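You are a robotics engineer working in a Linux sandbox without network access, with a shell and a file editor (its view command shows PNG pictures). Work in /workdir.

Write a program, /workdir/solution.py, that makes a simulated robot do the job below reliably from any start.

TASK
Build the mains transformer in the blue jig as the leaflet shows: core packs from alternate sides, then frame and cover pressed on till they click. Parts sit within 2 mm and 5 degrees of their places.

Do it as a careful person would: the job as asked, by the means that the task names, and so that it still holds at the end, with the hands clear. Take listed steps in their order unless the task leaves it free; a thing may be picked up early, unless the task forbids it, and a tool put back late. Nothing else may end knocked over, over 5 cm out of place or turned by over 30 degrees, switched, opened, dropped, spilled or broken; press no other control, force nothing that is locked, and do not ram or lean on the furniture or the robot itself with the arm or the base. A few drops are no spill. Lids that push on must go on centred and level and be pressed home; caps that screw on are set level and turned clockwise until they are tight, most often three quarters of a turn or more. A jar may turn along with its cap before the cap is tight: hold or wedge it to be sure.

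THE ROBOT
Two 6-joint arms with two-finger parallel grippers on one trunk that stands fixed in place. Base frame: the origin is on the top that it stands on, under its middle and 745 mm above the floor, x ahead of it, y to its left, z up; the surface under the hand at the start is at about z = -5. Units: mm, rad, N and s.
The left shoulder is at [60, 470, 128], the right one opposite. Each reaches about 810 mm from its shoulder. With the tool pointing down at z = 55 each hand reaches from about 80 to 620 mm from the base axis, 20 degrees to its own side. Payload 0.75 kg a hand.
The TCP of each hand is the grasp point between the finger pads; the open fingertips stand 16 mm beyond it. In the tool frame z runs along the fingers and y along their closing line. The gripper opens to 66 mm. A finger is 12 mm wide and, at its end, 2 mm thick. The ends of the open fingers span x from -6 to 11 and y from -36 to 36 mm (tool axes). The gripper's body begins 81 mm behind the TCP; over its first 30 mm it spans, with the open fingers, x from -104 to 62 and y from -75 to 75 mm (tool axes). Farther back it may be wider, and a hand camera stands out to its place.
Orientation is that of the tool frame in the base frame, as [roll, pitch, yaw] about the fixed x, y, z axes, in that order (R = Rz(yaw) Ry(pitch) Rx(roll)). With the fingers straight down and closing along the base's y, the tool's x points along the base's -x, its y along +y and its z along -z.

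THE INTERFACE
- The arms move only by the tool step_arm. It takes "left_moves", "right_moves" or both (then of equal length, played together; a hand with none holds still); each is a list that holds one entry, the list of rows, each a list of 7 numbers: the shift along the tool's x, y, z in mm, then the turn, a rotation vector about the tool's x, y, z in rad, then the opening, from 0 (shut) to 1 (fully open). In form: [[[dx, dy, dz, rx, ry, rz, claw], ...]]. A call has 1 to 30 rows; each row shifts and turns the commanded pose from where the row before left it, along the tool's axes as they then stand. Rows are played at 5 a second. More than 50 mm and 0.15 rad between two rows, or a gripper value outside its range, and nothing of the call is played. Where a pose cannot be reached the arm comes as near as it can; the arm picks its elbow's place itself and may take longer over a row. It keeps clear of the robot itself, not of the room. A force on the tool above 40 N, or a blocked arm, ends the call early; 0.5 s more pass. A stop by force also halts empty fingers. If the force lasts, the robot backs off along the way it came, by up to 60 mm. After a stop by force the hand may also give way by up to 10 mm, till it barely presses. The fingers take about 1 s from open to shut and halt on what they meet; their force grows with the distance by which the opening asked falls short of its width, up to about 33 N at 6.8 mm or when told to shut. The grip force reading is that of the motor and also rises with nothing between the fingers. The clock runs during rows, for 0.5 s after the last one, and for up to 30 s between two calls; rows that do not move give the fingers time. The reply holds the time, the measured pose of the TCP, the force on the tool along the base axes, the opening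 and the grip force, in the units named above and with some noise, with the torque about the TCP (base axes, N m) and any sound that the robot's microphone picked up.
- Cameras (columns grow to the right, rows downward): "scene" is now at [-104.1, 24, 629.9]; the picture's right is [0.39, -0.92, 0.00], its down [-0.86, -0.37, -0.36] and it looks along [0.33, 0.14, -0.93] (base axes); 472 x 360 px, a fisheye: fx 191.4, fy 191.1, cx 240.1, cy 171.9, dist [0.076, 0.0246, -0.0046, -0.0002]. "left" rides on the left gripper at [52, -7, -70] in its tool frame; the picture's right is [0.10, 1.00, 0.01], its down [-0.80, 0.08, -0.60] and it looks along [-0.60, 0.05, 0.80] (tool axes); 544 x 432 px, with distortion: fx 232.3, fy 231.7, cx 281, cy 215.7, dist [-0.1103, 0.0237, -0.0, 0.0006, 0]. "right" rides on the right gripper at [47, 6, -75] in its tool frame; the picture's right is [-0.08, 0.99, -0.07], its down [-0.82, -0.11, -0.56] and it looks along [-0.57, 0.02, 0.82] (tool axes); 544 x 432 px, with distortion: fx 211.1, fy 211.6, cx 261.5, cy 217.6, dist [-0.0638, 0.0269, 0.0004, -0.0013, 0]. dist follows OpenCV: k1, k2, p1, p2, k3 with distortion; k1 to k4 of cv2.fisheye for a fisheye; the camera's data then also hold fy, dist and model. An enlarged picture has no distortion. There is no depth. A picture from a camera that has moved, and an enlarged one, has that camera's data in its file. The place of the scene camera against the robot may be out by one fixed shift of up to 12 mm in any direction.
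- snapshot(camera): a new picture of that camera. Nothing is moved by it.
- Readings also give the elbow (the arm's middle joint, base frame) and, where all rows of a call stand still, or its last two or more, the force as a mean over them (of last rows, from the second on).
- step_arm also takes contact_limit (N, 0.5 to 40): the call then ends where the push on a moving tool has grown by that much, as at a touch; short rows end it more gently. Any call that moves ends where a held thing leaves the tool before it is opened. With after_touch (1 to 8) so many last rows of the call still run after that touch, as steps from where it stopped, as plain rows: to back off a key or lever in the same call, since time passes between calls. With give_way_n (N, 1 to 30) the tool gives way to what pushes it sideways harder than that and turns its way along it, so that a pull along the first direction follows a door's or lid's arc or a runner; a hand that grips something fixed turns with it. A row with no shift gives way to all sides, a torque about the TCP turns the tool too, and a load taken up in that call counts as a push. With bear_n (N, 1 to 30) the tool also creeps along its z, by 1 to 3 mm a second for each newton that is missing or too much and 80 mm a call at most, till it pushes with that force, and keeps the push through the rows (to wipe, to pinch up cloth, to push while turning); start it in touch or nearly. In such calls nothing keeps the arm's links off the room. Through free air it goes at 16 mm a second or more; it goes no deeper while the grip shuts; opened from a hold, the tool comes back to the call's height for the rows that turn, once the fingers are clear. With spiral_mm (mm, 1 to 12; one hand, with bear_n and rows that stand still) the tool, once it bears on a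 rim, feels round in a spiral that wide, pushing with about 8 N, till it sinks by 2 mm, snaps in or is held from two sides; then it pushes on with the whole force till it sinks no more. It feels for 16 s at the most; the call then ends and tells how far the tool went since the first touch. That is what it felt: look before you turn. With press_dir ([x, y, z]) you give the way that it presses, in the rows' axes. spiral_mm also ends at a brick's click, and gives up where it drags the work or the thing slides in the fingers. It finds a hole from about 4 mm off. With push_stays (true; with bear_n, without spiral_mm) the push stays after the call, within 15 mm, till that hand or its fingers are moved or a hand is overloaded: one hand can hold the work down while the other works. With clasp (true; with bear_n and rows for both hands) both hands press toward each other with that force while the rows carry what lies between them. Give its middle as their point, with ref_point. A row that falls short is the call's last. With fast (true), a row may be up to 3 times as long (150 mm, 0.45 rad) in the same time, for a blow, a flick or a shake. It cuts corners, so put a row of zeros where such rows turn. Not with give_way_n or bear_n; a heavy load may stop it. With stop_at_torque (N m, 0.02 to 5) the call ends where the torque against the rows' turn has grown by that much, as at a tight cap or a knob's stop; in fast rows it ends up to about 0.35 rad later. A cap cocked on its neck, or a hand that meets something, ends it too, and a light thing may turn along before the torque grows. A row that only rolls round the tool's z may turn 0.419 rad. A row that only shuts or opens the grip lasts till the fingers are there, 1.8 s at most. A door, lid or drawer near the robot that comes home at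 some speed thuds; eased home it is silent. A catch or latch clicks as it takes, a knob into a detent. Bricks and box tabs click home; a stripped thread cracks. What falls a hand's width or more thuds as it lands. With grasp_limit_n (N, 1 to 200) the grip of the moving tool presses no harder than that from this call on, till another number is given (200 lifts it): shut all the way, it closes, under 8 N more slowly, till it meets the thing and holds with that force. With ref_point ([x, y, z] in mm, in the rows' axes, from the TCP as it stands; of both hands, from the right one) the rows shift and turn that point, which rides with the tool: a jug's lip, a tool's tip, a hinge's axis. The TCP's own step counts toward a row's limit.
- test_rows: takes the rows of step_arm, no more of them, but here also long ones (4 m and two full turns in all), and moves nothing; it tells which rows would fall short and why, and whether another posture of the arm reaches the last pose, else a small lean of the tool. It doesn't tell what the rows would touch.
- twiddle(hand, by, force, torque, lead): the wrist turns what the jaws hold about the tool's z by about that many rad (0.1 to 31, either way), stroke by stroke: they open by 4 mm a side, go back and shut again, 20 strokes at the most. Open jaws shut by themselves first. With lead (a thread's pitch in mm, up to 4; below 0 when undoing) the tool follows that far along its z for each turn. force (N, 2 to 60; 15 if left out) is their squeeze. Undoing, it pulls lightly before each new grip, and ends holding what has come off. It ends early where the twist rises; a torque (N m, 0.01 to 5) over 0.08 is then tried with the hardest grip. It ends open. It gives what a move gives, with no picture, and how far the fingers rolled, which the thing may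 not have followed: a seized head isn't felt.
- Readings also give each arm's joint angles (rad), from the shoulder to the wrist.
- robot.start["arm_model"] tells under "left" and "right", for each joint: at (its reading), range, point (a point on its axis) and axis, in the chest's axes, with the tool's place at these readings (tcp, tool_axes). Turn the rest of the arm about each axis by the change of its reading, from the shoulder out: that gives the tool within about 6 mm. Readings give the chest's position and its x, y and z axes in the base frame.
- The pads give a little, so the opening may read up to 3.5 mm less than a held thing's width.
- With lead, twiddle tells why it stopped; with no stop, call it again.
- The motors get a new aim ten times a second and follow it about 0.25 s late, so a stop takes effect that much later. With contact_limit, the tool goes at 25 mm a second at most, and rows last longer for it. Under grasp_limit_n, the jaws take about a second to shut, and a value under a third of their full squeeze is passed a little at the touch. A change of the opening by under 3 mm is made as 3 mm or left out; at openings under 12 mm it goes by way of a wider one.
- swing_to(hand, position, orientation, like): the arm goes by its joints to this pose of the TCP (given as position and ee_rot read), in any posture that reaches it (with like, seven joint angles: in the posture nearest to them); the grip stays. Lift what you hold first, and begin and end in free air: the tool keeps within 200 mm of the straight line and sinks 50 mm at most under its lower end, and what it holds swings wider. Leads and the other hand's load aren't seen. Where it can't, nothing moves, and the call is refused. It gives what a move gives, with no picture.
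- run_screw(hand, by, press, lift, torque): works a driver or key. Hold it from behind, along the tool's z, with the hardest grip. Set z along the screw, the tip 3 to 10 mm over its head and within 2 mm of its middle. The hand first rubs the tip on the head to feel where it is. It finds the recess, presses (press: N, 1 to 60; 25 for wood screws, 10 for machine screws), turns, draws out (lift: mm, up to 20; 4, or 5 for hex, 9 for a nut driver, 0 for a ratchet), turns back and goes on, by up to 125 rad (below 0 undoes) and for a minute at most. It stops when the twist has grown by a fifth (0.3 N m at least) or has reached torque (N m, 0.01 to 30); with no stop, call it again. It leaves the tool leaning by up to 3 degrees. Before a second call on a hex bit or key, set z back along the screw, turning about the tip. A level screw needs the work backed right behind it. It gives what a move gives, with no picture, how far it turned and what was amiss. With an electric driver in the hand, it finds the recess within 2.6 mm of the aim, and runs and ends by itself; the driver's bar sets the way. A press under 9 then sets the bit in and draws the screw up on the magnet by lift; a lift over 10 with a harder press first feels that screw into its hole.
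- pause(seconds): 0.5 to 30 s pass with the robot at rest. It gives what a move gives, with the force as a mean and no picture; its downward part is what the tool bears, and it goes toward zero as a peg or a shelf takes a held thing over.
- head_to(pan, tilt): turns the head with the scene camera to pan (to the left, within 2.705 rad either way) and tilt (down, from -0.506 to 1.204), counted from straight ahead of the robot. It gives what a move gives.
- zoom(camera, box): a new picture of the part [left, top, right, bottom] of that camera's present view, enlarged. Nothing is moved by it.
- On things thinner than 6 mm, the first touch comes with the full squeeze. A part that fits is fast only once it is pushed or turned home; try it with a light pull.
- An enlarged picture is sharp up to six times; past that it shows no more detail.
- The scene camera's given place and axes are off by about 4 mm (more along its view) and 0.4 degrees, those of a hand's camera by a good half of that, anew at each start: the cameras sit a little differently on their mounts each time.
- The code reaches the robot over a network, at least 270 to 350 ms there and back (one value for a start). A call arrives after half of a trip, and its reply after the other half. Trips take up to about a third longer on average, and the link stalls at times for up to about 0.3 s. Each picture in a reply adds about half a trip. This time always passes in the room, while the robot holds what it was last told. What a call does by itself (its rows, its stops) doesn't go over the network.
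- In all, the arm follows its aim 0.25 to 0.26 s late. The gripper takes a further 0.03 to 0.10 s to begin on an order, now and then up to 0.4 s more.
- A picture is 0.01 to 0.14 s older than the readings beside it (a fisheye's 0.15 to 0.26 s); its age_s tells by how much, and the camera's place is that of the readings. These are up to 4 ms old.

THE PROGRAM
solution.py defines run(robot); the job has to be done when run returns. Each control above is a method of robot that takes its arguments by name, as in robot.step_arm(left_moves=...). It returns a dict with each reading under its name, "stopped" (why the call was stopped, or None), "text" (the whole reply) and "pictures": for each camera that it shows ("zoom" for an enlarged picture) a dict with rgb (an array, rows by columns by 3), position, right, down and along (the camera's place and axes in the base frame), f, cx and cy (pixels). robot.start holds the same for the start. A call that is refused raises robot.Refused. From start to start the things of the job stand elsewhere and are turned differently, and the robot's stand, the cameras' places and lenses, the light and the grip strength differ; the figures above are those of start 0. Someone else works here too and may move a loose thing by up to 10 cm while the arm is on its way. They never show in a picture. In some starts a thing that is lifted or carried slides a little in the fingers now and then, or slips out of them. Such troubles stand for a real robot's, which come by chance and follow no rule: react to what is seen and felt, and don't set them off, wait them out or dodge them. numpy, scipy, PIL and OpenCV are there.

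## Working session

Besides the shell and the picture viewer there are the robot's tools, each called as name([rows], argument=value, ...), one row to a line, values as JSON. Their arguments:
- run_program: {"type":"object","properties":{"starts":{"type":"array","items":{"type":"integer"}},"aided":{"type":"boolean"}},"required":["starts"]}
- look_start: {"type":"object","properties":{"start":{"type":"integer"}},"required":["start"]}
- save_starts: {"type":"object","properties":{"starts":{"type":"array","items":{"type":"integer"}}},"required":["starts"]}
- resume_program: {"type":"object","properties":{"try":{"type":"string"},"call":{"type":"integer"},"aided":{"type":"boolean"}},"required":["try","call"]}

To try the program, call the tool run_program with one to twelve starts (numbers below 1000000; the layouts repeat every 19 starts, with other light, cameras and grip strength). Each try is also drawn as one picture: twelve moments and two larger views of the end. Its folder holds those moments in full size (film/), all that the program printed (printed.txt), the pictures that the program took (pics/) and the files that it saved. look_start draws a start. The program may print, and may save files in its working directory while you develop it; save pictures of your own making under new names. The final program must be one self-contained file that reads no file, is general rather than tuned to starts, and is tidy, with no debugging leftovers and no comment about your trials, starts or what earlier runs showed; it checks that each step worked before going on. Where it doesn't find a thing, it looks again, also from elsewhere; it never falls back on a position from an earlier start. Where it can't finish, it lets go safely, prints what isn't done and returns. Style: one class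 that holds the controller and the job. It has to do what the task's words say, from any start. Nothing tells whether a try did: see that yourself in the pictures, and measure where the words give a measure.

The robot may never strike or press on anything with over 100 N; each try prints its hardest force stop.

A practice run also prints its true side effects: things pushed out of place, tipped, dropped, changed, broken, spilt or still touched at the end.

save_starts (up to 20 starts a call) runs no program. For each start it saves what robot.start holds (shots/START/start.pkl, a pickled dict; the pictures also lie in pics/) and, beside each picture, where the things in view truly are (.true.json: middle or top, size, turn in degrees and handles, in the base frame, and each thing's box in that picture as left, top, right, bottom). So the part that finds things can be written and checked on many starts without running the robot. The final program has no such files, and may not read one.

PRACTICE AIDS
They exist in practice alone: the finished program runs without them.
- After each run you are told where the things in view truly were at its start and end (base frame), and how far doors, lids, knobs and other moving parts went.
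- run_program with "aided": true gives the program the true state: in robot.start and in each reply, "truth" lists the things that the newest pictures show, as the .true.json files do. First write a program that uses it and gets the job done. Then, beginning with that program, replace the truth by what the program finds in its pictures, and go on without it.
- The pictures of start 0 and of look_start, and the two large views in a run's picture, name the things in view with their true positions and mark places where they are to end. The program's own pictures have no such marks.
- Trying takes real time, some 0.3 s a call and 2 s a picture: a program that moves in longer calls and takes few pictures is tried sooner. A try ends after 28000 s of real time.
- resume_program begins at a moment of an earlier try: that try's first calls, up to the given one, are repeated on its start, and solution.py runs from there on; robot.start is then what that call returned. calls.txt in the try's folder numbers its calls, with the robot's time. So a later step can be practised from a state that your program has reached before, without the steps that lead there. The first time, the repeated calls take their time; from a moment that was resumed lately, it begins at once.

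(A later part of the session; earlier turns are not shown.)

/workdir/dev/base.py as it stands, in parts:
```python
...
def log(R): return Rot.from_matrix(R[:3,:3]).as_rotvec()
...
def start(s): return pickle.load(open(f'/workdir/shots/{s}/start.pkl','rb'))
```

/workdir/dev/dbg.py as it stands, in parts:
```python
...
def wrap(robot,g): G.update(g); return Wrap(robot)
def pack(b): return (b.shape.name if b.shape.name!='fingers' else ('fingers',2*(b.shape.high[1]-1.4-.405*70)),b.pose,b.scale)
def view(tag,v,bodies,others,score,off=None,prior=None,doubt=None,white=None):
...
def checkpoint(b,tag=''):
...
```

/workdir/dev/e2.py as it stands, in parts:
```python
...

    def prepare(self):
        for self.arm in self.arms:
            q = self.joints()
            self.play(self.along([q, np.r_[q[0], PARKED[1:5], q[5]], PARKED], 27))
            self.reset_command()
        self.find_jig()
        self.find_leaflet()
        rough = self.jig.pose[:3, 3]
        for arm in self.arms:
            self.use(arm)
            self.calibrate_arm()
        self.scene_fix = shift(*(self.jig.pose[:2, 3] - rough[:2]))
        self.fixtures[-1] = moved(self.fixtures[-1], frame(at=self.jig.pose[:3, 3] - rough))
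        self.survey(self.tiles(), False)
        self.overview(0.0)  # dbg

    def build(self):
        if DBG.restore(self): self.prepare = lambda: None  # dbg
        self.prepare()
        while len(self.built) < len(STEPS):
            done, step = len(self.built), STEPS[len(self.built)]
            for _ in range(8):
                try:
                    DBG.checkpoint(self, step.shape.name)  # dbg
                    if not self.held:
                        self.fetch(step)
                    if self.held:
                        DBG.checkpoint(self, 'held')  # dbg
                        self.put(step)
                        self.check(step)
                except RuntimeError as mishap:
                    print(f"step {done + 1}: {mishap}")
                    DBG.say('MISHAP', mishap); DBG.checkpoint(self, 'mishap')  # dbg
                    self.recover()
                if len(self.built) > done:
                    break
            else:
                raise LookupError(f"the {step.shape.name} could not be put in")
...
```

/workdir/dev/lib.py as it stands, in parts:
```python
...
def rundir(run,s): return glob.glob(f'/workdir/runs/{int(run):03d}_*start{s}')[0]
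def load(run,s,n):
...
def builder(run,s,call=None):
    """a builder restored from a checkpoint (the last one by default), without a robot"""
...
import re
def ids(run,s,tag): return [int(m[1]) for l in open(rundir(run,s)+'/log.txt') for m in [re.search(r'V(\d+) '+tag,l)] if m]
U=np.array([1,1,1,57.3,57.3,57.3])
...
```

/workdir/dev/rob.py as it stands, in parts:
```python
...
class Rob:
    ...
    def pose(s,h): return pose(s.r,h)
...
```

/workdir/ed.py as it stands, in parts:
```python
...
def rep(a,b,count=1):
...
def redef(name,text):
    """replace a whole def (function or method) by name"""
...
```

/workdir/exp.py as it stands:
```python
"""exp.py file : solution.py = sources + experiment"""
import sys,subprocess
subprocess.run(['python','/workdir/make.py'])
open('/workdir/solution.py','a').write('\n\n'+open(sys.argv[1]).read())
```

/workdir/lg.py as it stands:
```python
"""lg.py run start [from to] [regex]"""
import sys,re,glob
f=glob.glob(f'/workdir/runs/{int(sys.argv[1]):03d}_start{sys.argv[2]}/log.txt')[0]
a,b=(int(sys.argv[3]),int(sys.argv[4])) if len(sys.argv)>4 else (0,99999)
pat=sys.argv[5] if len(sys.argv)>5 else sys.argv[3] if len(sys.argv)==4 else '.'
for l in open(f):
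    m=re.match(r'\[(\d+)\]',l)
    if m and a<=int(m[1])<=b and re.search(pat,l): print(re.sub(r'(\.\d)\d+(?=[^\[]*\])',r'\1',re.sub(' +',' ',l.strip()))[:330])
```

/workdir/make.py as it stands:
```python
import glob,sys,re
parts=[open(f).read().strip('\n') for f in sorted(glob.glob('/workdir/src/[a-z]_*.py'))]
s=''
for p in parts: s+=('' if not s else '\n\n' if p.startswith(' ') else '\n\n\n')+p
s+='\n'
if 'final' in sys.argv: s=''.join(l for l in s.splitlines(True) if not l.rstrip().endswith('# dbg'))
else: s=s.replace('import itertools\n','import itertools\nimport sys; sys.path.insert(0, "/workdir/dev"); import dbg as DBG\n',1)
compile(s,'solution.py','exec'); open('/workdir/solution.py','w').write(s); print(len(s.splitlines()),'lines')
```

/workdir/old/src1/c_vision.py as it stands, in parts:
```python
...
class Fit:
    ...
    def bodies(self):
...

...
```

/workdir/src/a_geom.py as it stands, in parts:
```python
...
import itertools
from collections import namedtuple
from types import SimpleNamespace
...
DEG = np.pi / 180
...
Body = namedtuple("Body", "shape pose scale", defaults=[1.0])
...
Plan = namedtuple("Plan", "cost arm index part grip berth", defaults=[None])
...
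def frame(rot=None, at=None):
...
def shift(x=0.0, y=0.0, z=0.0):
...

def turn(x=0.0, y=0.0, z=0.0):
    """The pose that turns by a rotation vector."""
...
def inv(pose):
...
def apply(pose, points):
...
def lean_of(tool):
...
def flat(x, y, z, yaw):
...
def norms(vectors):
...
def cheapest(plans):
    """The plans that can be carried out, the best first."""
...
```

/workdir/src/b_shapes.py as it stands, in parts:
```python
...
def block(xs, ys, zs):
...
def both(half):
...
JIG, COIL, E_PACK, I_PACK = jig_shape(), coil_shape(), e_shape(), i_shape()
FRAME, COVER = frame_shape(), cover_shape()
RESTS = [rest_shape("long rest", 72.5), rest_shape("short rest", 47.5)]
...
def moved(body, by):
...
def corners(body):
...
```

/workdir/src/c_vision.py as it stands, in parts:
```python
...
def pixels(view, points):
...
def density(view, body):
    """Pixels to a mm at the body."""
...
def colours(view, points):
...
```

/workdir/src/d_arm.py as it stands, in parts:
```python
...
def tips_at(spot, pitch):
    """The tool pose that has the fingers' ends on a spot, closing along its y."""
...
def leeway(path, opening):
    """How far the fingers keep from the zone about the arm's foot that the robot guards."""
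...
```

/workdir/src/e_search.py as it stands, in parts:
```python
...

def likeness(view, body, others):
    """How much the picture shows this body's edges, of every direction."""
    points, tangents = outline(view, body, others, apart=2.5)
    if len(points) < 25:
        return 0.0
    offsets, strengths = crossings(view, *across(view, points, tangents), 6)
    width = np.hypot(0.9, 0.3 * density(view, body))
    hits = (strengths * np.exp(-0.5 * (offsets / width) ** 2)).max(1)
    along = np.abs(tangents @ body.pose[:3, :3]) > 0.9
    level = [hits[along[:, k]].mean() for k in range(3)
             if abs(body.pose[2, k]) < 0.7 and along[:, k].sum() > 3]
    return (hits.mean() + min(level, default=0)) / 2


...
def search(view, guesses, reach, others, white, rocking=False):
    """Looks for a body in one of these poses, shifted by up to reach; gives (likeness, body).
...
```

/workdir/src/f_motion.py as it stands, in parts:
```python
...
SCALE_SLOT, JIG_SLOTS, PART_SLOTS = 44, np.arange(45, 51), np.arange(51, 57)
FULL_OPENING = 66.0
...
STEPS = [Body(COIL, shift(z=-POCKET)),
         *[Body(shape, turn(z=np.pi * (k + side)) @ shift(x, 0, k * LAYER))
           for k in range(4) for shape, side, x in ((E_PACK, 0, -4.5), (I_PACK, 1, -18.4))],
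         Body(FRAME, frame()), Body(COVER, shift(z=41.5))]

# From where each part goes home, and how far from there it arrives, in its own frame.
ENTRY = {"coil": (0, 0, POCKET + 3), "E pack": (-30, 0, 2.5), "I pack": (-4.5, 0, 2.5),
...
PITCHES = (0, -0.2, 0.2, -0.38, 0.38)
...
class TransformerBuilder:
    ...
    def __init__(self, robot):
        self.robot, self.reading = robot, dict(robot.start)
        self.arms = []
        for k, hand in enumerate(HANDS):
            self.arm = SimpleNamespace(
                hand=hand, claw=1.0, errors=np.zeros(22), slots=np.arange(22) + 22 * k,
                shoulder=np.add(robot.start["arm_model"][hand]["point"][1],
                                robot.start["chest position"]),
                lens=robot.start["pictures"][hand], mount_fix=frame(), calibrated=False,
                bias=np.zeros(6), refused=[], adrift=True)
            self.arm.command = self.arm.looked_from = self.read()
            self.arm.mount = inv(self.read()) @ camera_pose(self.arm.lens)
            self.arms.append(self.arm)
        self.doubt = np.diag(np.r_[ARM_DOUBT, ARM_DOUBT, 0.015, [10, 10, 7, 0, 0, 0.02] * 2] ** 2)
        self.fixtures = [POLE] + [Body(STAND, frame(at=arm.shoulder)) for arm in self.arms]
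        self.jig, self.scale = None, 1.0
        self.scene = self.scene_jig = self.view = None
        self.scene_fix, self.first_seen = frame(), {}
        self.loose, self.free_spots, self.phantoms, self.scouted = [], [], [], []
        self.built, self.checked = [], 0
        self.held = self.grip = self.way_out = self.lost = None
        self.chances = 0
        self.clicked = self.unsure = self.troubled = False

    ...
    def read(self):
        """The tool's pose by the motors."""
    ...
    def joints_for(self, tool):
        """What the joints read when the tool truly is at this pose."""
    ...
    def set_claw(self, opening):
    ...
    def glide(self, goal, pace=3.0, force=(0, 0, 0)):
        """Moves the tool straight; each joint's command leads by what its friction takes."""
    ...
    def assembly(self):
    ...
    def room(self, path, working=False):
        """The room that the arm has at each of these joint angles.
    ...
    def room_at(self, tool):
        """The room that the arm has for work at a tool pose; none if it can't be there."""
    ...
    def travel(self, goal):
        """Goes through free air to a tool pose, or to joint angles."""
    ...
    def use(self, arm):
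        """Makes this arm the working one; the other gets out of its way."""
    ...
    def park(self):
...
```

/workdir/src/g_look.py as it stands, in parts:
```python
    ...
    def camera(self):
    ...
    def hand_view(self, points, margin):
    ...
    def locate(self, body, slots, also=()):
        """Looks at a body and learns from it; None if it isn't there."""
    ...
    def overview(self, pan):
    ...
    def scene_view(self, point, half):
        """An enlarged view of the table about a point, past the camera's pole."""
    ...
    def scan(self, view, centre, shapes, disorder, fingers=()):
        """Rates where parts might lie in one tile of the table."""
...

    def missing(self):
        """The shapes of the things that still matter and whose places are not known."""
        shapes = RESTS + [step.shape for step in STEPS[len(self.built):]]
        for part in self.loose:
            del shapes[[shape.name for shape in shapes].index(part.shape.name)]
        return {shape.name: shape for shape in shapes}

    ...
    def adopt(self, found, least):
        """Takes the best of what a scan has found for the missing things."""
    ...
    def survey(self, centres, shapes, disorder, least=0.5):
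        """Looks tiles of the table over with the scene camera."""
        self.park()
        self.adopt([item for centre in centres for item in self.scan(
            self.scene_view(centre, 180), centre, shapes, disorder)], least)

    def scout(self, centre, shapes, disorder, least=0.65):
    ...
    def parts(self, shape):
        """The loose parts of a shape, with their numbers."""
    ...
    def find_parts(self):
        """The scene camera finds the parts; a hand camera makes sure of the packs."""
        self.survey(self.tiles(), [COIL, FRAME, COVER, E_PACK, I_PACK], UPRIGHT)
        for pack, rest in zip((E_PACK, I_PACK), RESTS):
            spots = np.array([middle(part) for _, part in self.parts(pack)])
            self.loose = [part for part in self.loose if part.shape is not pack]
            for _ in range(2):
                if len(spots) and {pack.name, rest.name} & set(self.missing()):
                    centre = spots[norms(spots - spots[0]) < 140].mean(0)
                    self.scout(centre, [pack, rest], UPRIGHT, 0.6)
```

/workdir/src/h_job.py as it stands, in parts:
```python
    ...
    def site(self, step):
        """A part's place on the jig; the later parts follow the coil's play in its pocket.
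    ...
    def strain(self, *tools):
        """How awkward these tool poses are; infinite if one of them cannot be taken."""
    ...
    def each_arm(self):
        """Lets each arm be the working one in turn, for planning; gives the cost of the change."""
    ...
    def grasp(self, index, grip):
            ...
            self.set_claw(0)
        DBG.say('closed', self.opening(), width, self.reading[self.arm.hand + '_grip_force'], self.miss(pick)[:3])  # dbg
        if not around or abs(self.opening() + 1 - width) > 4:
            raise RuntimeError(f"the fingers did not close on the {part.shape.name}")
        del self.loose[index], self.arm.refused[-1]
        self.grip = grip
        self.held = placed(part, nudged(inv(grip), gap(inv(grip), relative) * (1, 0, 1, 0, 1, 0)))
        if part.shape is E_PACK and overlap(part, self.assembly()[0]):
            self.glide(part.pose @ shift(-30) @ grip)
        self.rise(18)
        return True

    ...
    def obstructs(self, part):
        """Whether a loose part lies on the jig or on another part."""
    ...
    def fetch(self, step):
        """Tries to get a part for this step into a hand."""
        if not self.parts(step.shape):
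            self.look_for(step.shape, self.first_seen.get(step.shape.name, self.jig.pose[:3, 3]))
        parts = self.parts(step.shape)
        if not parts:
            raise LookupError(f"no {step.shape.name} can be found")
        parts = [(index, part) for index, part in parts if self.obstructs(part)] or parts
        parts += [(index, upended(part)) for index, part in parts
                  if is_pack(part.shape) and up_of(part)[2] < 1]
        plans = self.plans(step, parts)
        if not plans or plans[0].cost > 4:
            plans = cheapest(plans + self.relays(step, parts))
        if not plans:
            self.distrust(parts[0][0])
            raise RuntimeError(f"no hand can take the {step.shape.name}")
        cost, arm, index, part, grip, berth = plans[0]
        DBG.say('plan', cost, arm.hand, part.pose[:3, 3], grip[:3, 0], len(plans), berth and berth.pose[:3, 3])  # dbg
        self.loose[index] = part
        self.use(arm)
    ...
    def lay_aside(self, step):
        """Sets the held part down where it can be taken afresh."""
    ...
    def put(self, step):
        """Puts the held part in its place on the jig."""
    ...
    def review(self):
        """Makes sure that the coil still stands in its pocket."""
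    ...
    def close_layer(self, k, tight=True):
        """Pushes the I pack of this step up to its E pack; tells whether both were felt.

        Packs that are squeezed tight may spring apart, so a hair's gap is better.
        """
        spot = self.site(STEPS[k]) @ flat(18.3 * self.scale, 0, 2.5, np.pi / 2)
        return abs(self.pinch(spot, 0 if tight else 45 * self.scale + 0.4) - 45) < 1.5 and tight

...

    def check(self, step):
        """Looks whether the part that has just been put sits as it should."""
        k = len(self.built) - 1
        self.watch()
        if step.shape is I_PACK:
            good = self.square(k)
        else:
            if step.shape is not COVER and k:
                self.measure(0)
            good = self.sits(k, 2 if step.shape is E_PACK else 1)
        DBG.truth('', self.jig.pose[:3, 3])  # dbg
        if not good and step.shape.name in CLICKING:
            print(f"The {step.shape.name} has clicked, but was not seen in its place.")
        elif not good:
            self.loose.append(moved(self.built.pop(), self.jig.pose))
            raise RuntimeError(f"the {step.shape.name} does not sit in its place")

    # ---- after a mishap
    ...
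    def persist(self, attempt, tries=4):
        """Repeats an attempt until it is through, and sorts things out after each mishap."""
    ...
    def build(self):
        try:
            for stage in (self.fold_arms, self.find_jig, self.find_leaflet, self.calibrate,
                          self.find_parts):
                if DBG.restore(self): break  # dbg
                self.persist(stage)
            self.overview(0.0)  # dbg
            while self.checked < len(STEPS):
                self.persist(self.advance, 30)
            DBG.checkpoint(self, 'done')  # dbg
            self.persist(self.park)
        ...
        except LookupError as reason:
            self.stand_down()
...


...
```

View /workdir/pics/m.png

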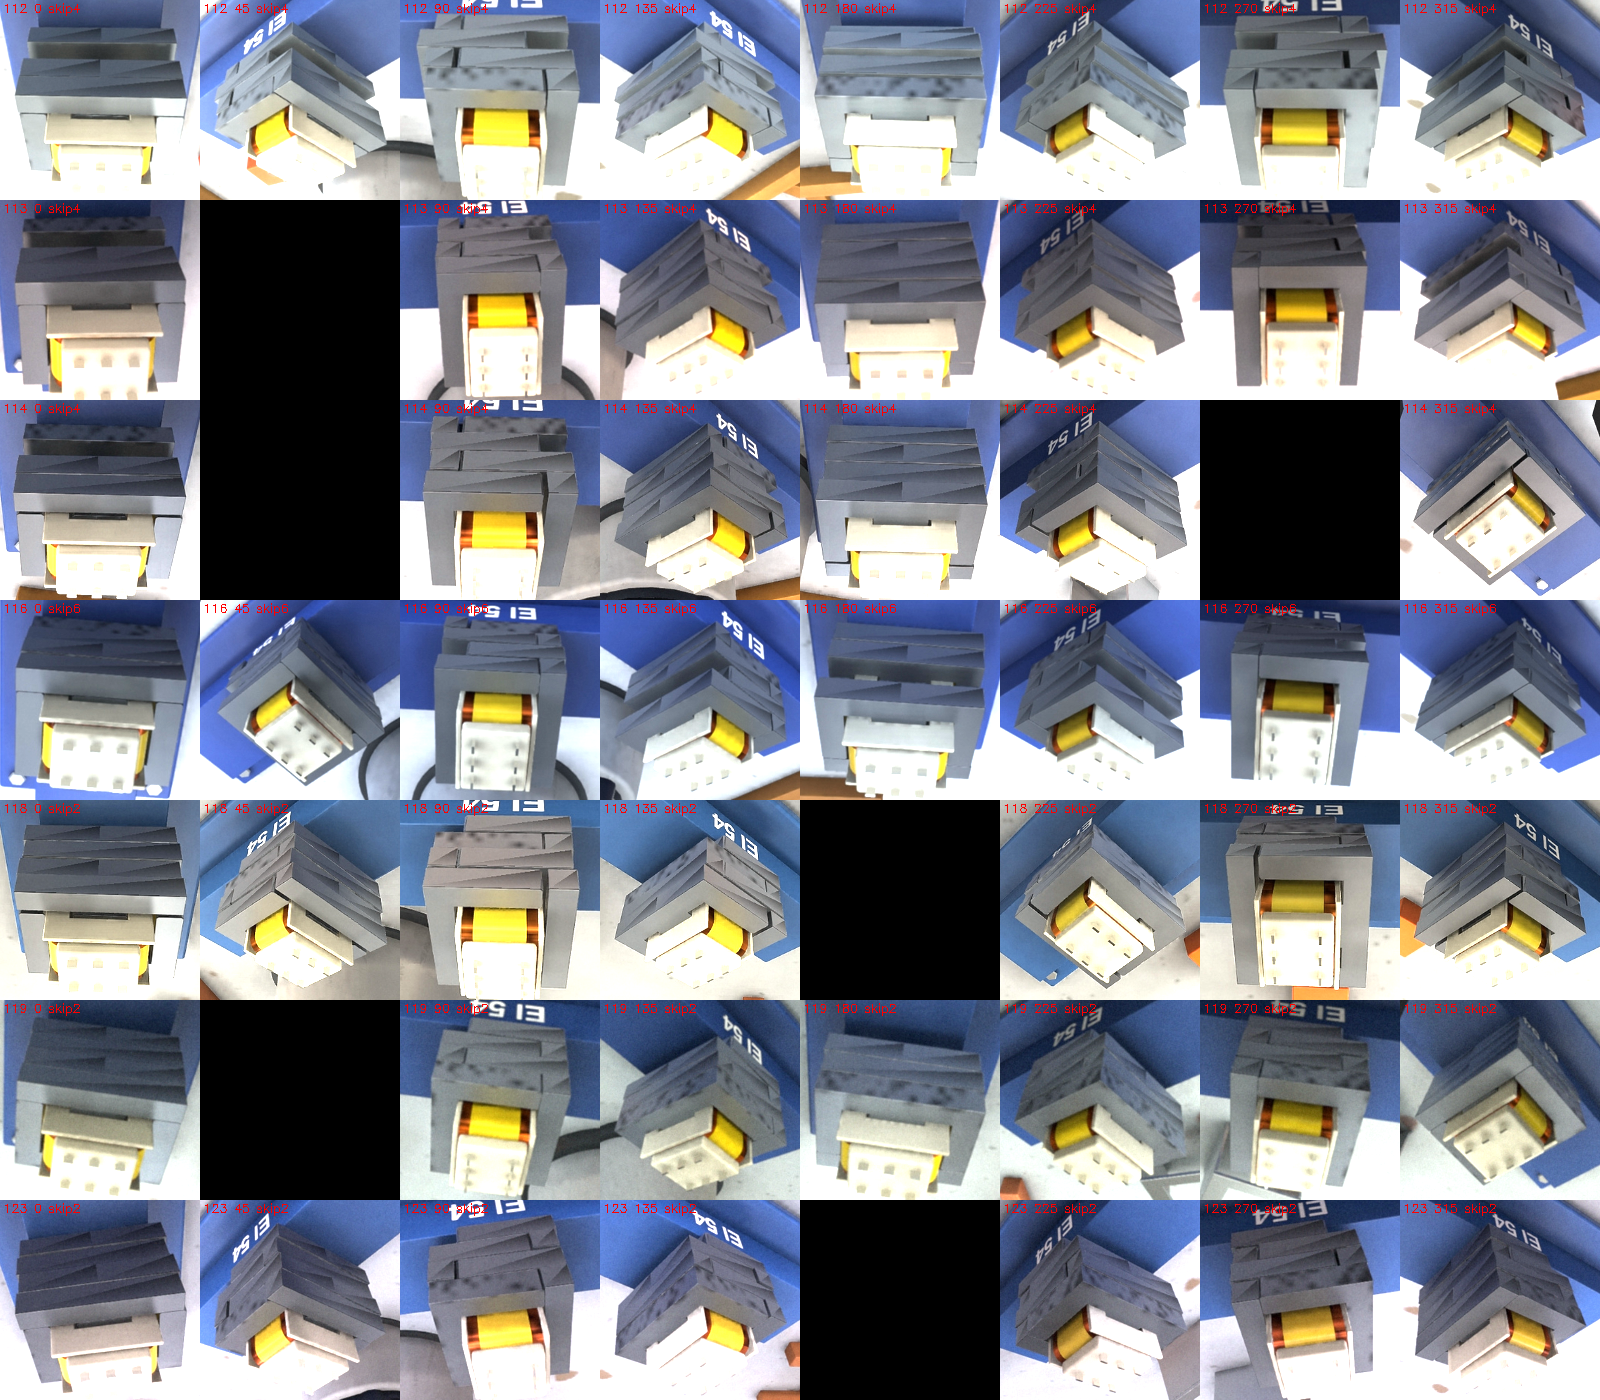

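```bash
cd /workdir/dev && cat > gap1.py <<'E'
from lib import *
ims=[]
for s in range(112,124):
    L=open(rundir(44,s)+'/log.txt').read().splitlines()
    for i,l in enumerate(L):
        m=re.search(r'pinched (4[56]\.\d+)',l)
        if not m: continue
        R=[x for x in L[i:i+14] if 'RESULT' in x and 'pack' in x][:2]; V=[x for x in L[i:i+14] if 'match I pack' in x]
        if len(R)<2: continue
        xs=[float(re.search(r'pack \[ *(\S+)',r)[1]) for r in R]
        d=load(44,s,int(re.search(r'V(\d+)',V[0])[1])); b=d.bodies[0]
        P=apply(b.pose,[(4.5,22,8),(4.5,-22,8)]); p=P[np.argmin(norms(P-d.view.pose[:3,3]))]; c=pixels(d.view,p); k=8/density(d.view,b)
        im=cv2.warpAffine(d.pic['rgb'],np.array([[k,0,100-c[0]*k],[0,k,100-c[1]*k]]),(200,200)); im=np.clip(im*1.6,0,255).astype(np.uint8)
        cv2.putText(im,f'{s} {m[1][:4]} gap {0.4-sum(xs):.2f}',(3,12),0,.45,(255,0,0)); ims.append(im)
ims+=[ims[0]*0]*(-len(ims)%8)
cv2.imwrite('/workdir/pics/m.png',np.vstack([np.hstack(ims[i:i+8]) for i in range(0,len(ims),8)])[...,::-1])
E
python gap1.py; cat > low1.py <<'E'
from lib import *
done={}
for run in (44,41,36,33,42):
    for f in glob.glob(f'/workdir/runs/{run:03d}_start*/log.txt'):
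        s=int(re.search(r'start(\d+)',f)[1]); m=re.search(r'\[(\d+)\] CHECKPOINT frame',open(f).read())
        if m and s%19 not in done: done[s%19]=(run,s,int(m[1]))
if __name__=='__main__':
  for lay,(run,s,c) in sorted(done.items()):
    b=builder(run,s,c); row=[]
    for end in (0,180):
        best=[]
        for b.arm in b.arms:
            for az,out,pitch,z in itertools.product((0,-20,20,-40,40),(50,75,100,125,150),(0,0.3,0.6,0.9),(15,35)):
                tool=tips_at(b.jig.pose@turn(z=(end+az)*DEG)@shift(-out,0,z),-pitch)
                eye=apply(inv(b.jig.pose@turn(z=end*DEG))@tool,b.arm.mount[:3,3]); slope=(eye[2]-12)/(-eye[0]-22)
                if slope<0.7 and b.room_at(tool)>10 and b.room([b.joints_for(tool)])[0]>8 and leeway([b.joints_for(tool)],66)>5: best.append((round(slope,2),b.arm.hand[0],az,out,pitch,z))
        row.append((len([x for x in best if x[0]<.5]),min(best,default=None)))
    print(lay,row)
E
python low1.py | sed 's/np.float64//g'
```

```text
0 [(49, ((0.11), 'r', 0, 150, 0.9, 15)), (111, ((0.1), 'l', -20, 150, 0.9, 15))]
1 [(78, ((0.09), 'r', -20, 150, 0.9, 15)), (89, ((0.1), 'l', -20, 150, 0.9, 15))]
2 [(72, ((0.12), 'r', 0, 150, 0.9, 15)), (94, ((0.1), 'l', 0, 150, 0.9, 15))]
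3 [(57, ((0.12), 'r', 0, 150, 0.9, 15)), (84, ((0.12), 'l', 0, 150, 0.9, 15))]
4 [(70, ((0.14), 'r', -20, 125, 0.9, 15)), (73, ((0.1), 'l', -20, 150, 0.9, 15))]
5 [(60, ((0.1), 'r', 0, 150, 0.9, 15)), (86, ((0.11), 'l', 0, 150, 0.9, 15))]
6 [(68, ((0.13), 'l', 0, 150, 0.9, 15)), (91, ((0.12), 'r', 0, 150, 0.9, 15))]
7 [(78, ((0.1), 'r', -20, 150, 0.9, 15)), (96, ((0.13), 'l', 0, 150, 0.9, 15))]
8 [(76, ((0.11), 'r', 0, 150, 0.9, 15)), (103, ((0.12), 'l', -20, 150, 0.9, 15))]
9 [(87, ((0.1), 'r', 20, 150, 0.9, 15)), (78, ((0.1), 'l', 0, 150, 0.9, 15))]
10 [(75, ((0.1), 'r', 0, 150, 0.9, 15)), (109, ((0.12), 'l', 0, 150, 0.9, 15))]
11 [(77, ((0.12), 'r', 20, 150, 0.9, 15)), (74, ((0.13), 'l', -20, 150, 0.9, 15))]
12 [(61, ((0.12), 'r', 0, 150, 0.9, 15)), (81, ((0.1), 'l', 0, 150, 0.9, 15))]
13 [(82, ((0.1), 'r', 0, 150, 0.9, 15)), (95, ((0.12), 'r', -20, 125, 0.9, 15))]
14 [(67, ((0.12), 'r', 0, 150, 0.9, 15)), (92, ((0.12), 'l', 0, 150, 0.9, 15))]
15 [(82, ((0.12), 'r', -20, 150, 0.9, 15)), (85, ((0.12), 'l', 0, 150, 0.9, 15))]
16 [(79, ((0.09), 'r', 0, 150, 0.9, 15)), (128, ((0.09), 'l', 0, 150, 0.9, 15))]
17 [(62, ((0.11), 'r', -20, 150, 0.9, 15)), (100, ((0.12), 'l', -20, 150, 0.9, 15))]
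18 [(79, ((0.1), 'r', 0, 150, 0.9, 15)), (115, ((0.1), 'l', -20, 150, 0.9, 15))]
```

View /workdir/pics/m.png

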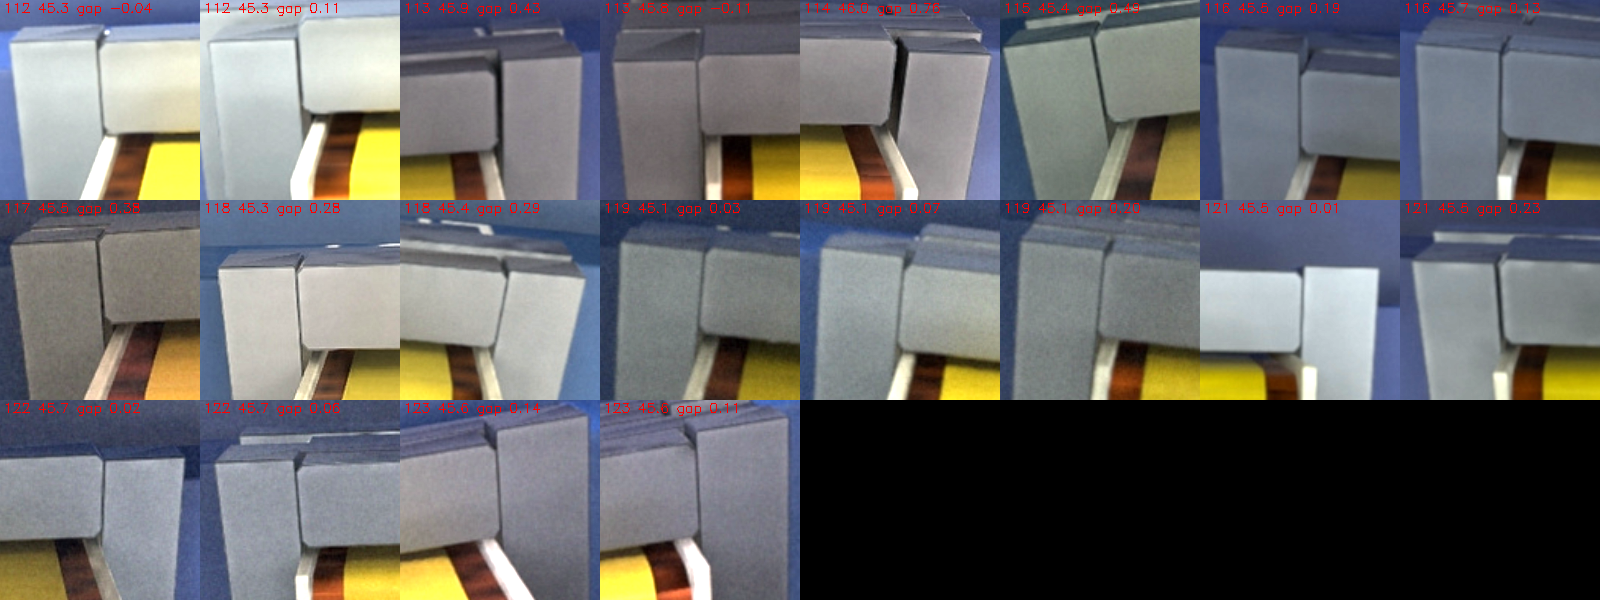

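```bash
cd /workdir/dev && cat > q1.py <<'E'
from lib import *
for s in range(112,124):
    t=open(rundir(44,s)+'/log.txt').read(); b=builder(44,s)
    m=re.findall(r'pinched (4[56]\.\d+)',t); c=(45*b.scale+.4)/66
    print(s,f'{b.scale:.3f} claw {c:.4f} asked {66*c:.2f} rounded {66*round(c,2):.2f}',[round(float(x)*b.scale,2) for x in m])
E
python q1.py | sed 's/np.float64//g'; cd ..; python lg.py 44 112 560 830 'lower|MISHAP|RESULT|press|pinched|CHECK' | cut -c1-130 | head -90
```

```text
112 1.038 claw 0.7136 asked 47.10 rounded 46.86 [(47.04), (47.05)]
113 0.963 claw 0.6624 asked 43.72 rounded 43.56 [(44.19), (44.18)]
114 0.995 claw 0.6844 asked 45.17 rounded 44.88 [(45.78)]
115 1.058 claw 0.7273 asked 48.00 rounded 48.18 [(48.09)]
116 0.988 claw 0.6795 asked 44.85 rounded 44.88 [(44.97), (45.17)]
117 1.041 claw 0.7162 asked 47.27 rounded 47.52 [(47.43)]
118 0.925 claw 0.6368 asked 42.03 rounded 42.24 [(41.99), (42.01)]
119 0.997 claw 0.6860 asked 45.28 rounded 45.54 [(44.99), (44.98), (44.99)]
120 1.077 claw 0.7401 asked 48.85 rounded 48.84 []
121 0.941 claw 0.6476 asked 42.74 rounded 42.90 [(42.86), (42.86)]
122 0.960 claw 0.6604 asked 43.59 rounded 43.56 [(43.87), (43.91)]
123 1.073 claw 0.7375 asked 48.67 rounded 48.84 [(48.98), (48.99)]
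[564] RESULT 0 coil [-0.2 0.4 0.6 -0.1 -0.4 -0.0]
[565] RESULT 7 E pack [-0.5 -0.1 0.0 0.2 -0.5 -0.0]
[566] RESULT 8 I pack [ 0.3 0.0 0. 0.2 1.1 -0.0]
[607] CHECKPOINT frame robot time 1122.600 real 1087.529
[623] lower 0.000 [ 0.2 2.7 35.7 -0.3 -0.5 -0.1] [-5.4, 12.5, -1.2]
[624] lower 0.000 [-0.6 1.7 30.4 -0.1 0.0 -0.1] [-4.2, 12.8, -2.0]
[625] lower 0.000 [ 0.3 0.8 26.4 -0.1 -0.1 -0.0] [0.6, 0.9, 2.2]
[626] lower 0.000 [-1.2 1.5 18.0 0.2 0.3 0.0] [-3.4, 7.6, 0.1]
[627] lower 0.000 [ 0.8 0.5 13.9 -0.0 -0.1 -0.0] [0.5, -1.9, 2.2]
[628] lower 0.000 [ 0.3 0.7 8.2 -0.0 -0.2 -0.0] [0.3, 1.0, 1.1]
[629] lower 0.250 [ 0.0 0.8 8.1 -0.0 -0.0 -0.0] [-2.3, 6.0, 4.8]
[630] lower 0.575 [ 0.6 0.1 8.1 -0.3 -0.2 0.0] [1.8, -1.0, -1.8]
[631] lower 0.997 [ 0.9 0.2 8.0 -0.3 -0.3 -0.1] [4.1, -6.1, 1.5]
[634] CHECKPOINT frame robot time 1202.800 real 1164.564
[649] CHECKPOINT held robot time 1236.200 real 1189.021
[659] lower 0.000 [ 0. 0.1 36.9 0.1 0.0 0.2] [-0.1, 0.5, 2.6]
[660] lower 0.000 [ 0.2 0.3 31.3 0.0 0. 0.2] [0.1, -0.2, 2.1]
[661] lower 0.000 [ 0.6 0.6 26.5 0.0 0. 0.0] [1.1, 0.3, 1.9]
[662] lower 0.000 [ 0.3 0.5 22.5 0.1 -0.0 0.1] [0.4, 0.5, 2.7]
[663] lower 0.000 [ 0.5 1.0 17.7 0.2 -0.1 0.1] [-0.1, 1.5, 0.9]
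[664] lower 0.250 [ 1.2 1.3 15.2 0.3 -0.3 0.1] [0.6, 1.2, 7.2]
[665] lower 0.575 [ 1.1 1.3 15.3 0.3 -0.2 -0.1] [-0.3, -1.0, -1.2]
[666] lower 0.997 [ 0.7 0.8 15.4 0.2 -0.1 0.1] [-0.1, 0.5, -0.2]
[667] lower 1.547 [ 1.0 0.5 15.5 0.2 -0.1 0.1] [0.5, 1.9, 1.3]
[668] lower 2.261 [ 0.8 0.6 15.4 0.2 -0.0 -0.0] [1.0, -0.2, 0.5]
[669] lower 3.189 [ 0.5 0.5 15.4 0.3 -0.0 -0.1] [-0.8, 0.4, 1.0]
[670] lower 4.396 [ 0.8 0.5 15.4 0.3 -0.0 -0.0] [0.1, -2.2, 3.2]
[671] lower 5.964 [ 1.0 0.6 15.2 0.3 -0.0 -0.0] [-0.6, 1.1, 5.3]
[672] lower 8.004 [ 1.3 0.5 15.2 0.2 0.1 -0.0] [-0.1, 1.4, 8.1]
[672] MISHAP the frame would not go home
[672] CHECKPOINT mishap robot time 1285.000 real 1258.748
[674] CHECKPOINT frame robot time 1290.500 real 1265.019
[674] CHECKPOINT held robot time 1290.500 real 1265.021
[686] lower 0.000 [-0.0 0.4 36.0 -0.0 -0.4 0.0] [-0.4, -0.6, -1.6]
[687] lower 0.000 [-0.0 -0.4 29.8 0.1 0.1 -0.0] [-0.7, -1.7, 1.5]
[688] lower 0.000 [ 0.5 -0.6 24.2 -0.3 -0.0 -0.0] [1.2, 0.3, 1.2]
[689] lower 0.000 [ 0.3 0.5 19.7 0.1 -0.0 -0.0] [-0.2, 1.1, 1.7]
[690] lower 0.000 [ 1.5 -0.1 15.5 0.0 -0.3 0. ] [1.0, 1.5, 4.5]
[691] lower 0.250 [ 2.5 0.1 15.1 0.1 -0.6 -0. ] [1.2, -1.0, 12.6]
[692] lower 0.575 [ 1.9 0.3 15.5 0.3 -0.4 0.1] [0.2, 0.0, 1.8]
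[693] lower 0.997 [ 1.0 0.3 15.6 0.2 -0.1 0.1] [-0.4, -2.5, -0.3]
[694] lower 1.547 [ 0.9 0.2 15.6 0.2 -0.1 -0. ] [0.6, -0.2, 0.2]
[695] lower 2.261 [ 1.0 0.3 15.6 0.2 -0.1 -0. ] [0.5, 2.6, 1.5]
[696] lower 3.189 [ 1.0 0.3 15.6 0.2 -0.1 -0. ] [-1.0, 2.8, 2.3]
[697] lower 4.396 [ 1.0 0.3 15.7 0.4 -0.0 -0.0] [0.1, -2.0, 3.5]
[698] lower 5.964 [ 1.1 0.3 15.5 0.2 -0.0 -0.0] [-0.3, 1.0, 6.1]
[699] lower 8.004 [ 1.0 0.3 15.6 0.2 0.0 -0.0] [-0.4, -0.5, 5.9]
[699] MISHAP the frame would not go home
[699] CHECKPOINT mishap robot time 1339.400 real 1337.403
[701] CHECKPOINT frame robot time 1344.900 real 1344.181
[702] lower 0.000 [ 1.6 4.1 38.4 0.8 -0.5 0.2] [-0.5, 0.4, 2.5]
[703] lower 0.000 [ 0.4 -0.2 33.2 0.1 -0.0 -0. ] [0.2, 0.8, 1.8]
[704] lower 0.000 [ 0.2 0.3 28.9 0.0 -0.1 0.0] [0.7, 0.1, 1.2]
[705] lower 0.000 [-1.0 -1.2 23.2 -0.2 0.1 0.0] [-2.2, -2.7, 1.2]
[706] lower 0.000 [ 0.0 0.5 19.0 0.0 0.0 0.0] [-0.7, 0.5, 2.6]
[707] lower 0.000 [ 0.4 0.1 14.2 -0.0 -0.1 0.1 ] [1.2, -0.1, 2.0]
[708] lower 0.000 [ 0.0 0.4 9.6 0.0 -0.0 0.0] [-1.0, 1.1, 1.2]
[709] lower 0.250 [ 0.3 0.9 9.2 0.2 -0.0 -0.0] [-0.2, -0.2, 12.1]
[710] lower 0.575 [ 0.3 1.0 9.1 0.2 -0.0 -0.0] [0.8, 3.0, 1.5]
[711] lower 0.997 [-0.0 -0.0 9.3 -0.0 -0.0 0. ] [-2.1, -2.7, 0.3]
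[714] CHECKPOINT frame robot time 1377.000 real 1375.274
[718] RESULT 0 coil [ 0.3 0.5 0.8 0.0 -0.0 -0. ]
[725] pinched 44.126 [ 0.0 -0.3 1.4]
[737] pinched 44.415 [-0.9 0.3 0.3 ]
[749] pinched 44.125 [-0.0 -0.0 0.7]
[763] pinched 44.124 [0.2 0.2 0.6]
[783] CHECKPOINT held robot time 1511.000 real 1488.503
[795] lower 0.000 [ 0.2 0.2 37.3 0.5 -0.0 0.1] [-0.9, 0.3, -0.3]
[796] lower 0.000 [ 0.3 0.7 33.0 0.1 -0.1 0.0] [0.2, 0.8, 1.7]
[797] lower 0.000 [-0.4 0.0 28.5 0.1 -0.0 0.0] [-0.3, -0.1, 2.1]
[798] lower 0.000 [-0.0 0.0 24.0 0.1 -0.2 -0.1 ] [0.3, 0.6, 2.4]
[799] lower 0.000 [ 0.1 0.4 19.2 0.1 -0.0 -0.1] [-1.0, -0.3, 1.0]
[800] lower 0.000 [-0.0 0.4 14.1 0.1 -0.1 -0.0] [0.0, 0.7, 2.3]
[801] lower 0.000 [ 0.1 0.6 9.1 0.1 -0.1 -0.1] [0.7, 0.1, 1.5]
[802] lower 0.000 [ 0.2 -0.6 3.6 -0.0 -0.1 0.1] [0.0, -0.8, 1.1]
[803] lower 0.250 [ 0.0 -0.1 1.1 -0.0 -0.0 -0.3] [0.2, 0.2, 2.7]
[804] press 4.000 [0.1, -1.1, 2.0] [-0. -0. -0. -0. 0. 0.]
[805] press 6.000 [-0.1, -1.2, 3.4] [-0. -0.7 -0.7 -0. 0. 0. ]
[806] press 8.000 [-0.6, 0.1, 6.8] [-0. -0.6 -0.7 -0. 0. 0. ]
[807] press 10.000 [-0.6, 0.1, 10.0] [-0. -0.5 -0.8 -0. 0. 0. ]
[808] press 12.000 [0.7, -1.7, 13.9] [ 0.1 -0.5 -0.9 -0. 0. 0. ]
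[809] press 14.000 [0.3, 0.0, 15.5] [-0. -0.2 -1.9 -0.1 0.0 -0.0]
[816] RESULT 0 coil [ 0.2 0.3 0.4 0.3 0.0 -0.3]
[817] RESULT 9 frame [ 0.1 0.2 -0.7 -0.1 -0.3 -0.0]
[817] CHECKPOINT cover robot time 1563.500 real 1549.400
[830] CHECKPOINT held robot time 1590.900 real 1568.335
```

```bash
cd /workdir && python - <<'E'
from ed import *
redef('missing','''
    def missing(self):
        """The names of the things that still matter and whose places are not known."""
        needed = [shape.name for shape in RESTS + [step.shape for step in STEPS[len(self.built):]]]
        return set(Counter(needed) - Counter(part.shape.name for part in self.loose))
''')
rep('from collections import namedtuple','from collections import Counter, namedtuple')
rep('{pack.name, rest.name} & set(self.missing())','{pack.name, rest.name} & self.missing()')
rep('45 * self.scale + 0.4','45 * self.scale + 0.8')
rep('''        """Looks tiles of the table over with the scene camera."""
        self.park()
        self.adopt([item for centre in centres for item in self.scan(
            self.scene_view(centre, 180), centre, shapes, disorder)], least)
''','''        """Looks tiles of the table over with the scene camera, and turns it ahead again."""
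        self.park()
        self.adopt([item for centre in centres for item in self.scan(
            self.scene_view(centre, 180), centre, shapes, disorder)], least)
        self.overview(0.0)
''')
rep('''            self.overview(0.0)  # dbg
''','')
rep('''def likeness(view''','''def slot_contrast(view, pack):
    """How much lighter it is between the legs than on them, where an I pack should hide both."""
    def light(ys):
        points = apply(pack.pose, block([5], ys, np.linspace(1, 4, 7)) * pack.scale)
        rgb = colours(view, points)
        return np.median(np.log(rgb[:, 0] + 12)) if len(rgb) else np.nan

    between_legs = np.linspace(11, 16, 6)
    return light(np.r_[between_legs, -between_legs]) - light(np.r_[-24:-20, -6:7, 21:25])


def likeness(view''')
rep('''    def check(self, step):''','''    def low_viewpoints(self, pack):
        """The ways for an arm to look nearly level at the outer side of a pack of the core."""
        plans = []
        for change in self.each_arm():
            for aside, out, up, pitch in itertools.product(
                    (0, -0.3, 0.3), (55, 80, 105, 130), (15, 30), (0.3, 0.5, 0.7)):
                grip = tips_at(turn(z=aside) @ shift(-out, 0, up), -pitch)
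                eye, tool = apply(grip, self.arm.mount[:3, 3]), pack.pose @ grip
                q = self.joints_for(tool)
                if eye[2] < -0.38 * eye[0] and min(self.room([q])[0], leeway([q], FULL_OPENING)) > 9:
                    cost = self.strain(tool) + change + abs(aside) + 0.005 * out
                    plans.append(Plan(cost, self.arm, None, pack, grip))
        return cheapest(plans)

    def examine_core(self):
        """Looks from both ends whether an I pack has sprung out of a lower layer."""
        for slots in ((4,), (2, 6)):
            for plan in self.low_viewpoints(self.assembly()[slots[0]])[:1]:
                self.use(plan.arm)
                self.set_claw(FULL_OPENING)
                self.travel(plan.part.pose @ plan.grip)
                self.locate(self.jig, JIG_SLOTS)
                core = self.assembly()
                view = self.hand_view(np.concatenate([corners(part) for part in core[1:]]), 14)
                DBG.view('core %s %s' % (slots, [round(slot_contrast(view, core[k]), 2) for k in slots]), view, core, [self.jig], plan.cost)  # dbg
                self.faulty = min([self.faulty] + [
                    k for k in slots if slot_contrast(view, core[k]) > 0.35])

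    def take_back(self):
        """Counts the uppermost part of the work as a loose one again."""
        self.loose.append(moved(self.built.pop(), self.jig.pose))
        self.checked = len(self.built)

    def check(self, step):''')
rep('''            self.loose.append(moved(self.built.pop(), self.jig.pose))
            raise RuntimeError(f"the {step.shape.name} does not sit in its place")
''','''            self.take_back()
            raise RuntimeError(f"the {step.shape.name} does not sit in its place")
        elif k == LAST_PACK:
            self.examine_core()
''')
rep('''         Body(FRAME, frame()), Body(COVER, shift(z=41.5))]
''','''         Body(FRAME, frame()), Body(COVER, shift(z=41.5))]
LAST_PACK = 8
''')
rep('''        self.built, self.checked = [], 0
''','''        self.built, self.checked, self.faulty = [], 0, np.inf
''')
rep('''        plans = self.plans(step, parts)
        if not plans or''','''        plans = self.plans(step, parts) if self.checked < self.faulty else []
        if not plans or''')
rep('self.glide(part.pose @ shift(-30) @ grip)','self.glide(part.pose @ shift(-33 * self.scale, 0, 2) @ grip)')
redef('advance','''
    def prepare(self):
        """Looks the work over after a mishap, and clears the way down to a faulty layer."""
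        if self.unsure and self.built:
            self.review()
            if self.checked == LAST_PACK + 1:
                for k in range(LAST_PACK, 0, -2):
                    if not (self.close_layer(k) or self.close_layer(k)):
                        self.faulty = k
                        break
                self.examine_core()
        self.unsure = False
        if self.checked > self.faulty and not any(
                self.obstructs(part) for _, part in self.parts(STEPS[self.checked].shape)):
            print(f"Step {self.faulty + 1} has come undone, so step {self.checked} is taken back.")
            self.take_back()
        if self.checked == self.faulty:
            self.faulty = np.inf

    def advance(self):
        """Works on the leaflet's next step; False if that is not done yet."""
        DBG.checkpoint(self, STEPS[self.checked].shape.name)  # dbg
        if len(self.built) == self.checked and not self.held:
            self.prepare()
            self.fetch(STEPS[self.checked])
        step = STEPS[self.checked]
        if self.held and self.chances:
            DBG.checkpoint(self, 'held')  # dbg
            self.put(step)
        elif self.held:
            self.lay_aside(step)
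        if len(self.built) == self.checked:
            return False
        self.check(step)
        self.checked, self.unsure = self.checked + 1, False
        return True
''')
rep('''            while self.checked < len(STEPS):
                self.persist(self.advance, 30)
''','''            for done in itertools.count():
                if self.checked == len(STEPS):
                    break
                if done > 3 * len(STEPS):
                    raise LookupError("the core keeps coming apart")
                self.persist(self.advance, 30)
''')
E
cat > dev/x9.py <<'E'
def run(robot):
    """leaves one I pack out, to try the examination and the rebuilding"""
    seed = int(abs(robot.start['pictures']['scene']['rgb'][:40].sum())) if robot.start['time'] < 1 else 0
    robot = DBG.wrap(robot, globals())
    skip = {int(np.random.default_rng(seed).choice([2, 4, 6]))} if seed else set()
    DBG.say('SKIP', skip)
    class Skipper(TransformerBuilder):
        def advance(self):
            if self.checked in skip:
                self.built.append(Body(I_PACK, self.site(STEPS[skip.pop()]), self.scale)); self.checked += 1
                del self.loose[self.parts(I_PACK)[-1][0]]
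                return True
            return super().advance()
    Skipper(robot).build()
E
python exp.py dev/x9.py; cat > dev/low2.py <<'E'
from low1 import *
for lay,(run,s,c) in sorted(done.items()):
    b=builder(run,s,c); row=[]; t=time.time()
    for k in (4,2):
        P=b.low_viewpoints(b.assembly()[k]); p=P[0]
        row.append(f'{len(P)} {p.arm.hand} cost {p.cost:.2f} lean {lean_of(p.grip):.1f} eye {apply(p.grip,p.arm.mount[:3,3]).round()}')
    n=[]
    for k in (2,4,6,8):
        spot=b.site(STEPS[k])@flat(18*b.scale,0,2.5,np.pi/2)
        n.append(round(min(b.strain(b.jig.pose@g,shift(z=40)@b.jig.pose@g) for _ in b.each_arm() for yaw in (0,np.pi) for p in PITCHES for g in [tips_at(spot@turn(z=yaw),p)]),1))
    print(lay,row,np.array(n),round(time.time()-t,1))
E
cd dev; python low2.py
```

```text
2326 lines
0 ['17 right cost 1.48 lean 0.5 eye [-216.    1.   74.]', '22 left cost 1.16 lean 0.5 eye [-192.   -6.   71.]'] [0. 0. 0. 0.] 0.3
1 ['25 right cost 1.15 lean 0.5 eye [-190.   -3.   68.]', '17 left cost 1.35 lean 0.5 eye [-189.   -7.   70.]'] [0. 0. 0. 0.] 0.3
2 ['16 right cost 1.48 lean 0.5 eye [-212.    6.   76.]', '21 left cost 1.16 lean 0.5 eye [-192.    2.   73.]'] [0. 0. 0. 0.] 0.3
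3 ['12 right cost 1.27 lean 0.5 eye [-210.    7.   73.]', '16 left cost 1.49 lean 0.5 eye [-213.    1.   74.]'] [0. 0. 0. 0.] 0.3
4 ['13 right cost 1.27 lean 0.5 eye [-212.    3.   74.]', '19 left cost 1.35 lean 0.5 eye [-191.   -5.   71.]'] [0. 0. 0. 0.] 0.3
5 ['20 right cost 1.35 lean 0.5 eye [-189.    2.   70.]', '19 left cost 1.28 lean 0.5 eye [-213.   -6.   73.]'] [0. 0. 0. 0.] 0.3
6 ['16 left cost 1.27 lean 0.5 eye [-211.    4.   76.]', '25 left cost 1.28 lean 0.5 eye [-211.    4.   76.]'] [0. 0. 0. 0.] 0.2
7 ['22 right cost 1.35 lean 0.5 eye [-191.   -2.   71.]', '16 left cost 1.30 lean 0.5 eye [-210.   -1.   75.]'] [0.2 0.2 0.2 0.1] 0.3
8 ['18 right cost 1.28 lean 0.5 eye [-213.    0.   74.]', '25 left cost 1.47 lean 0.5 eye [-210.   -3.   73.]'] [0. 0. 0. 0.] 0.3
9 ['19 right cost 1.15 lean 0.5 eye [-189.   -4.   68.]', '20 left cost 1.48 lean 0.5 eye [-217.   -4.   73.]'] [0. 0. 0. 0.] 0.3
10 ['19 right cost 1.28 lean 0.5 eye [-214.    2.   72.]', '25 right cost 1.42 lean 0.7 eye [-149.    2.   55.]'] [0. 0. 0. 0.] 0.2
11 ['16 right cost 1.27 lean 0.5 eye [-212.   -1.   73.]', '14 left cost 1.47 lean 0.5 eye [-206.   -6.   73.]'] [0. 0. 0. 0.] 0.3
12 ['15 right cost 1.48 lean 0.5 eye [-211.    2.   74.]', '15 left cost 1.16 lean 0.5 eye [-187.   -5.   71.]'] [0. 0. 0. 0.] 0.3
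13 ['21 right cost 1.14 lean 0.5 eye [-189.    6.   70.]', '26 right cost 1.35 lean 0.7 eye [-148.    6.   53.]'] [0. 0. 0. 0.] 0.3
14 ['16 right cost 1.26 lean 0.5 eye [-206.    5.   72.]', '21 left cost 1.46 lean 0.5 eye [-208.   -5.   72.]'] [0. 0. 0. 0.] 0.2
15 ['17 right cost 1.27 lean 0.5 eye [-215.   -3.   75.]', '13 left cost 1.48 lean 0.5 eye [-209.    3.   72.]'] [0. 0. 0. 0.] 0.3
16 ['22 right cost 1.37 lean 0.5 eye [-190.    5.   70.]', '29 left cost 1.18 lean 0.5 eye [-189.    2.   69.]'] [0. 0. 0. 0.] 0.3
17 ['16 right cost 1.15 lean 0.5 eye [-192.    1.   71.]', '25 left cost 1.47 lean 0.5 eye [-215.   -1.   75.]'] [0. 0. 0. 0.] 0.3
18 ['22 right cost 1.35 lean 0.5 eye [-190.    1.   72.]', '24 left cost 1.17 lean 0.5 eye [-194.   -6.   72.]'] [0. 0. 0. 0.] 0.3
```

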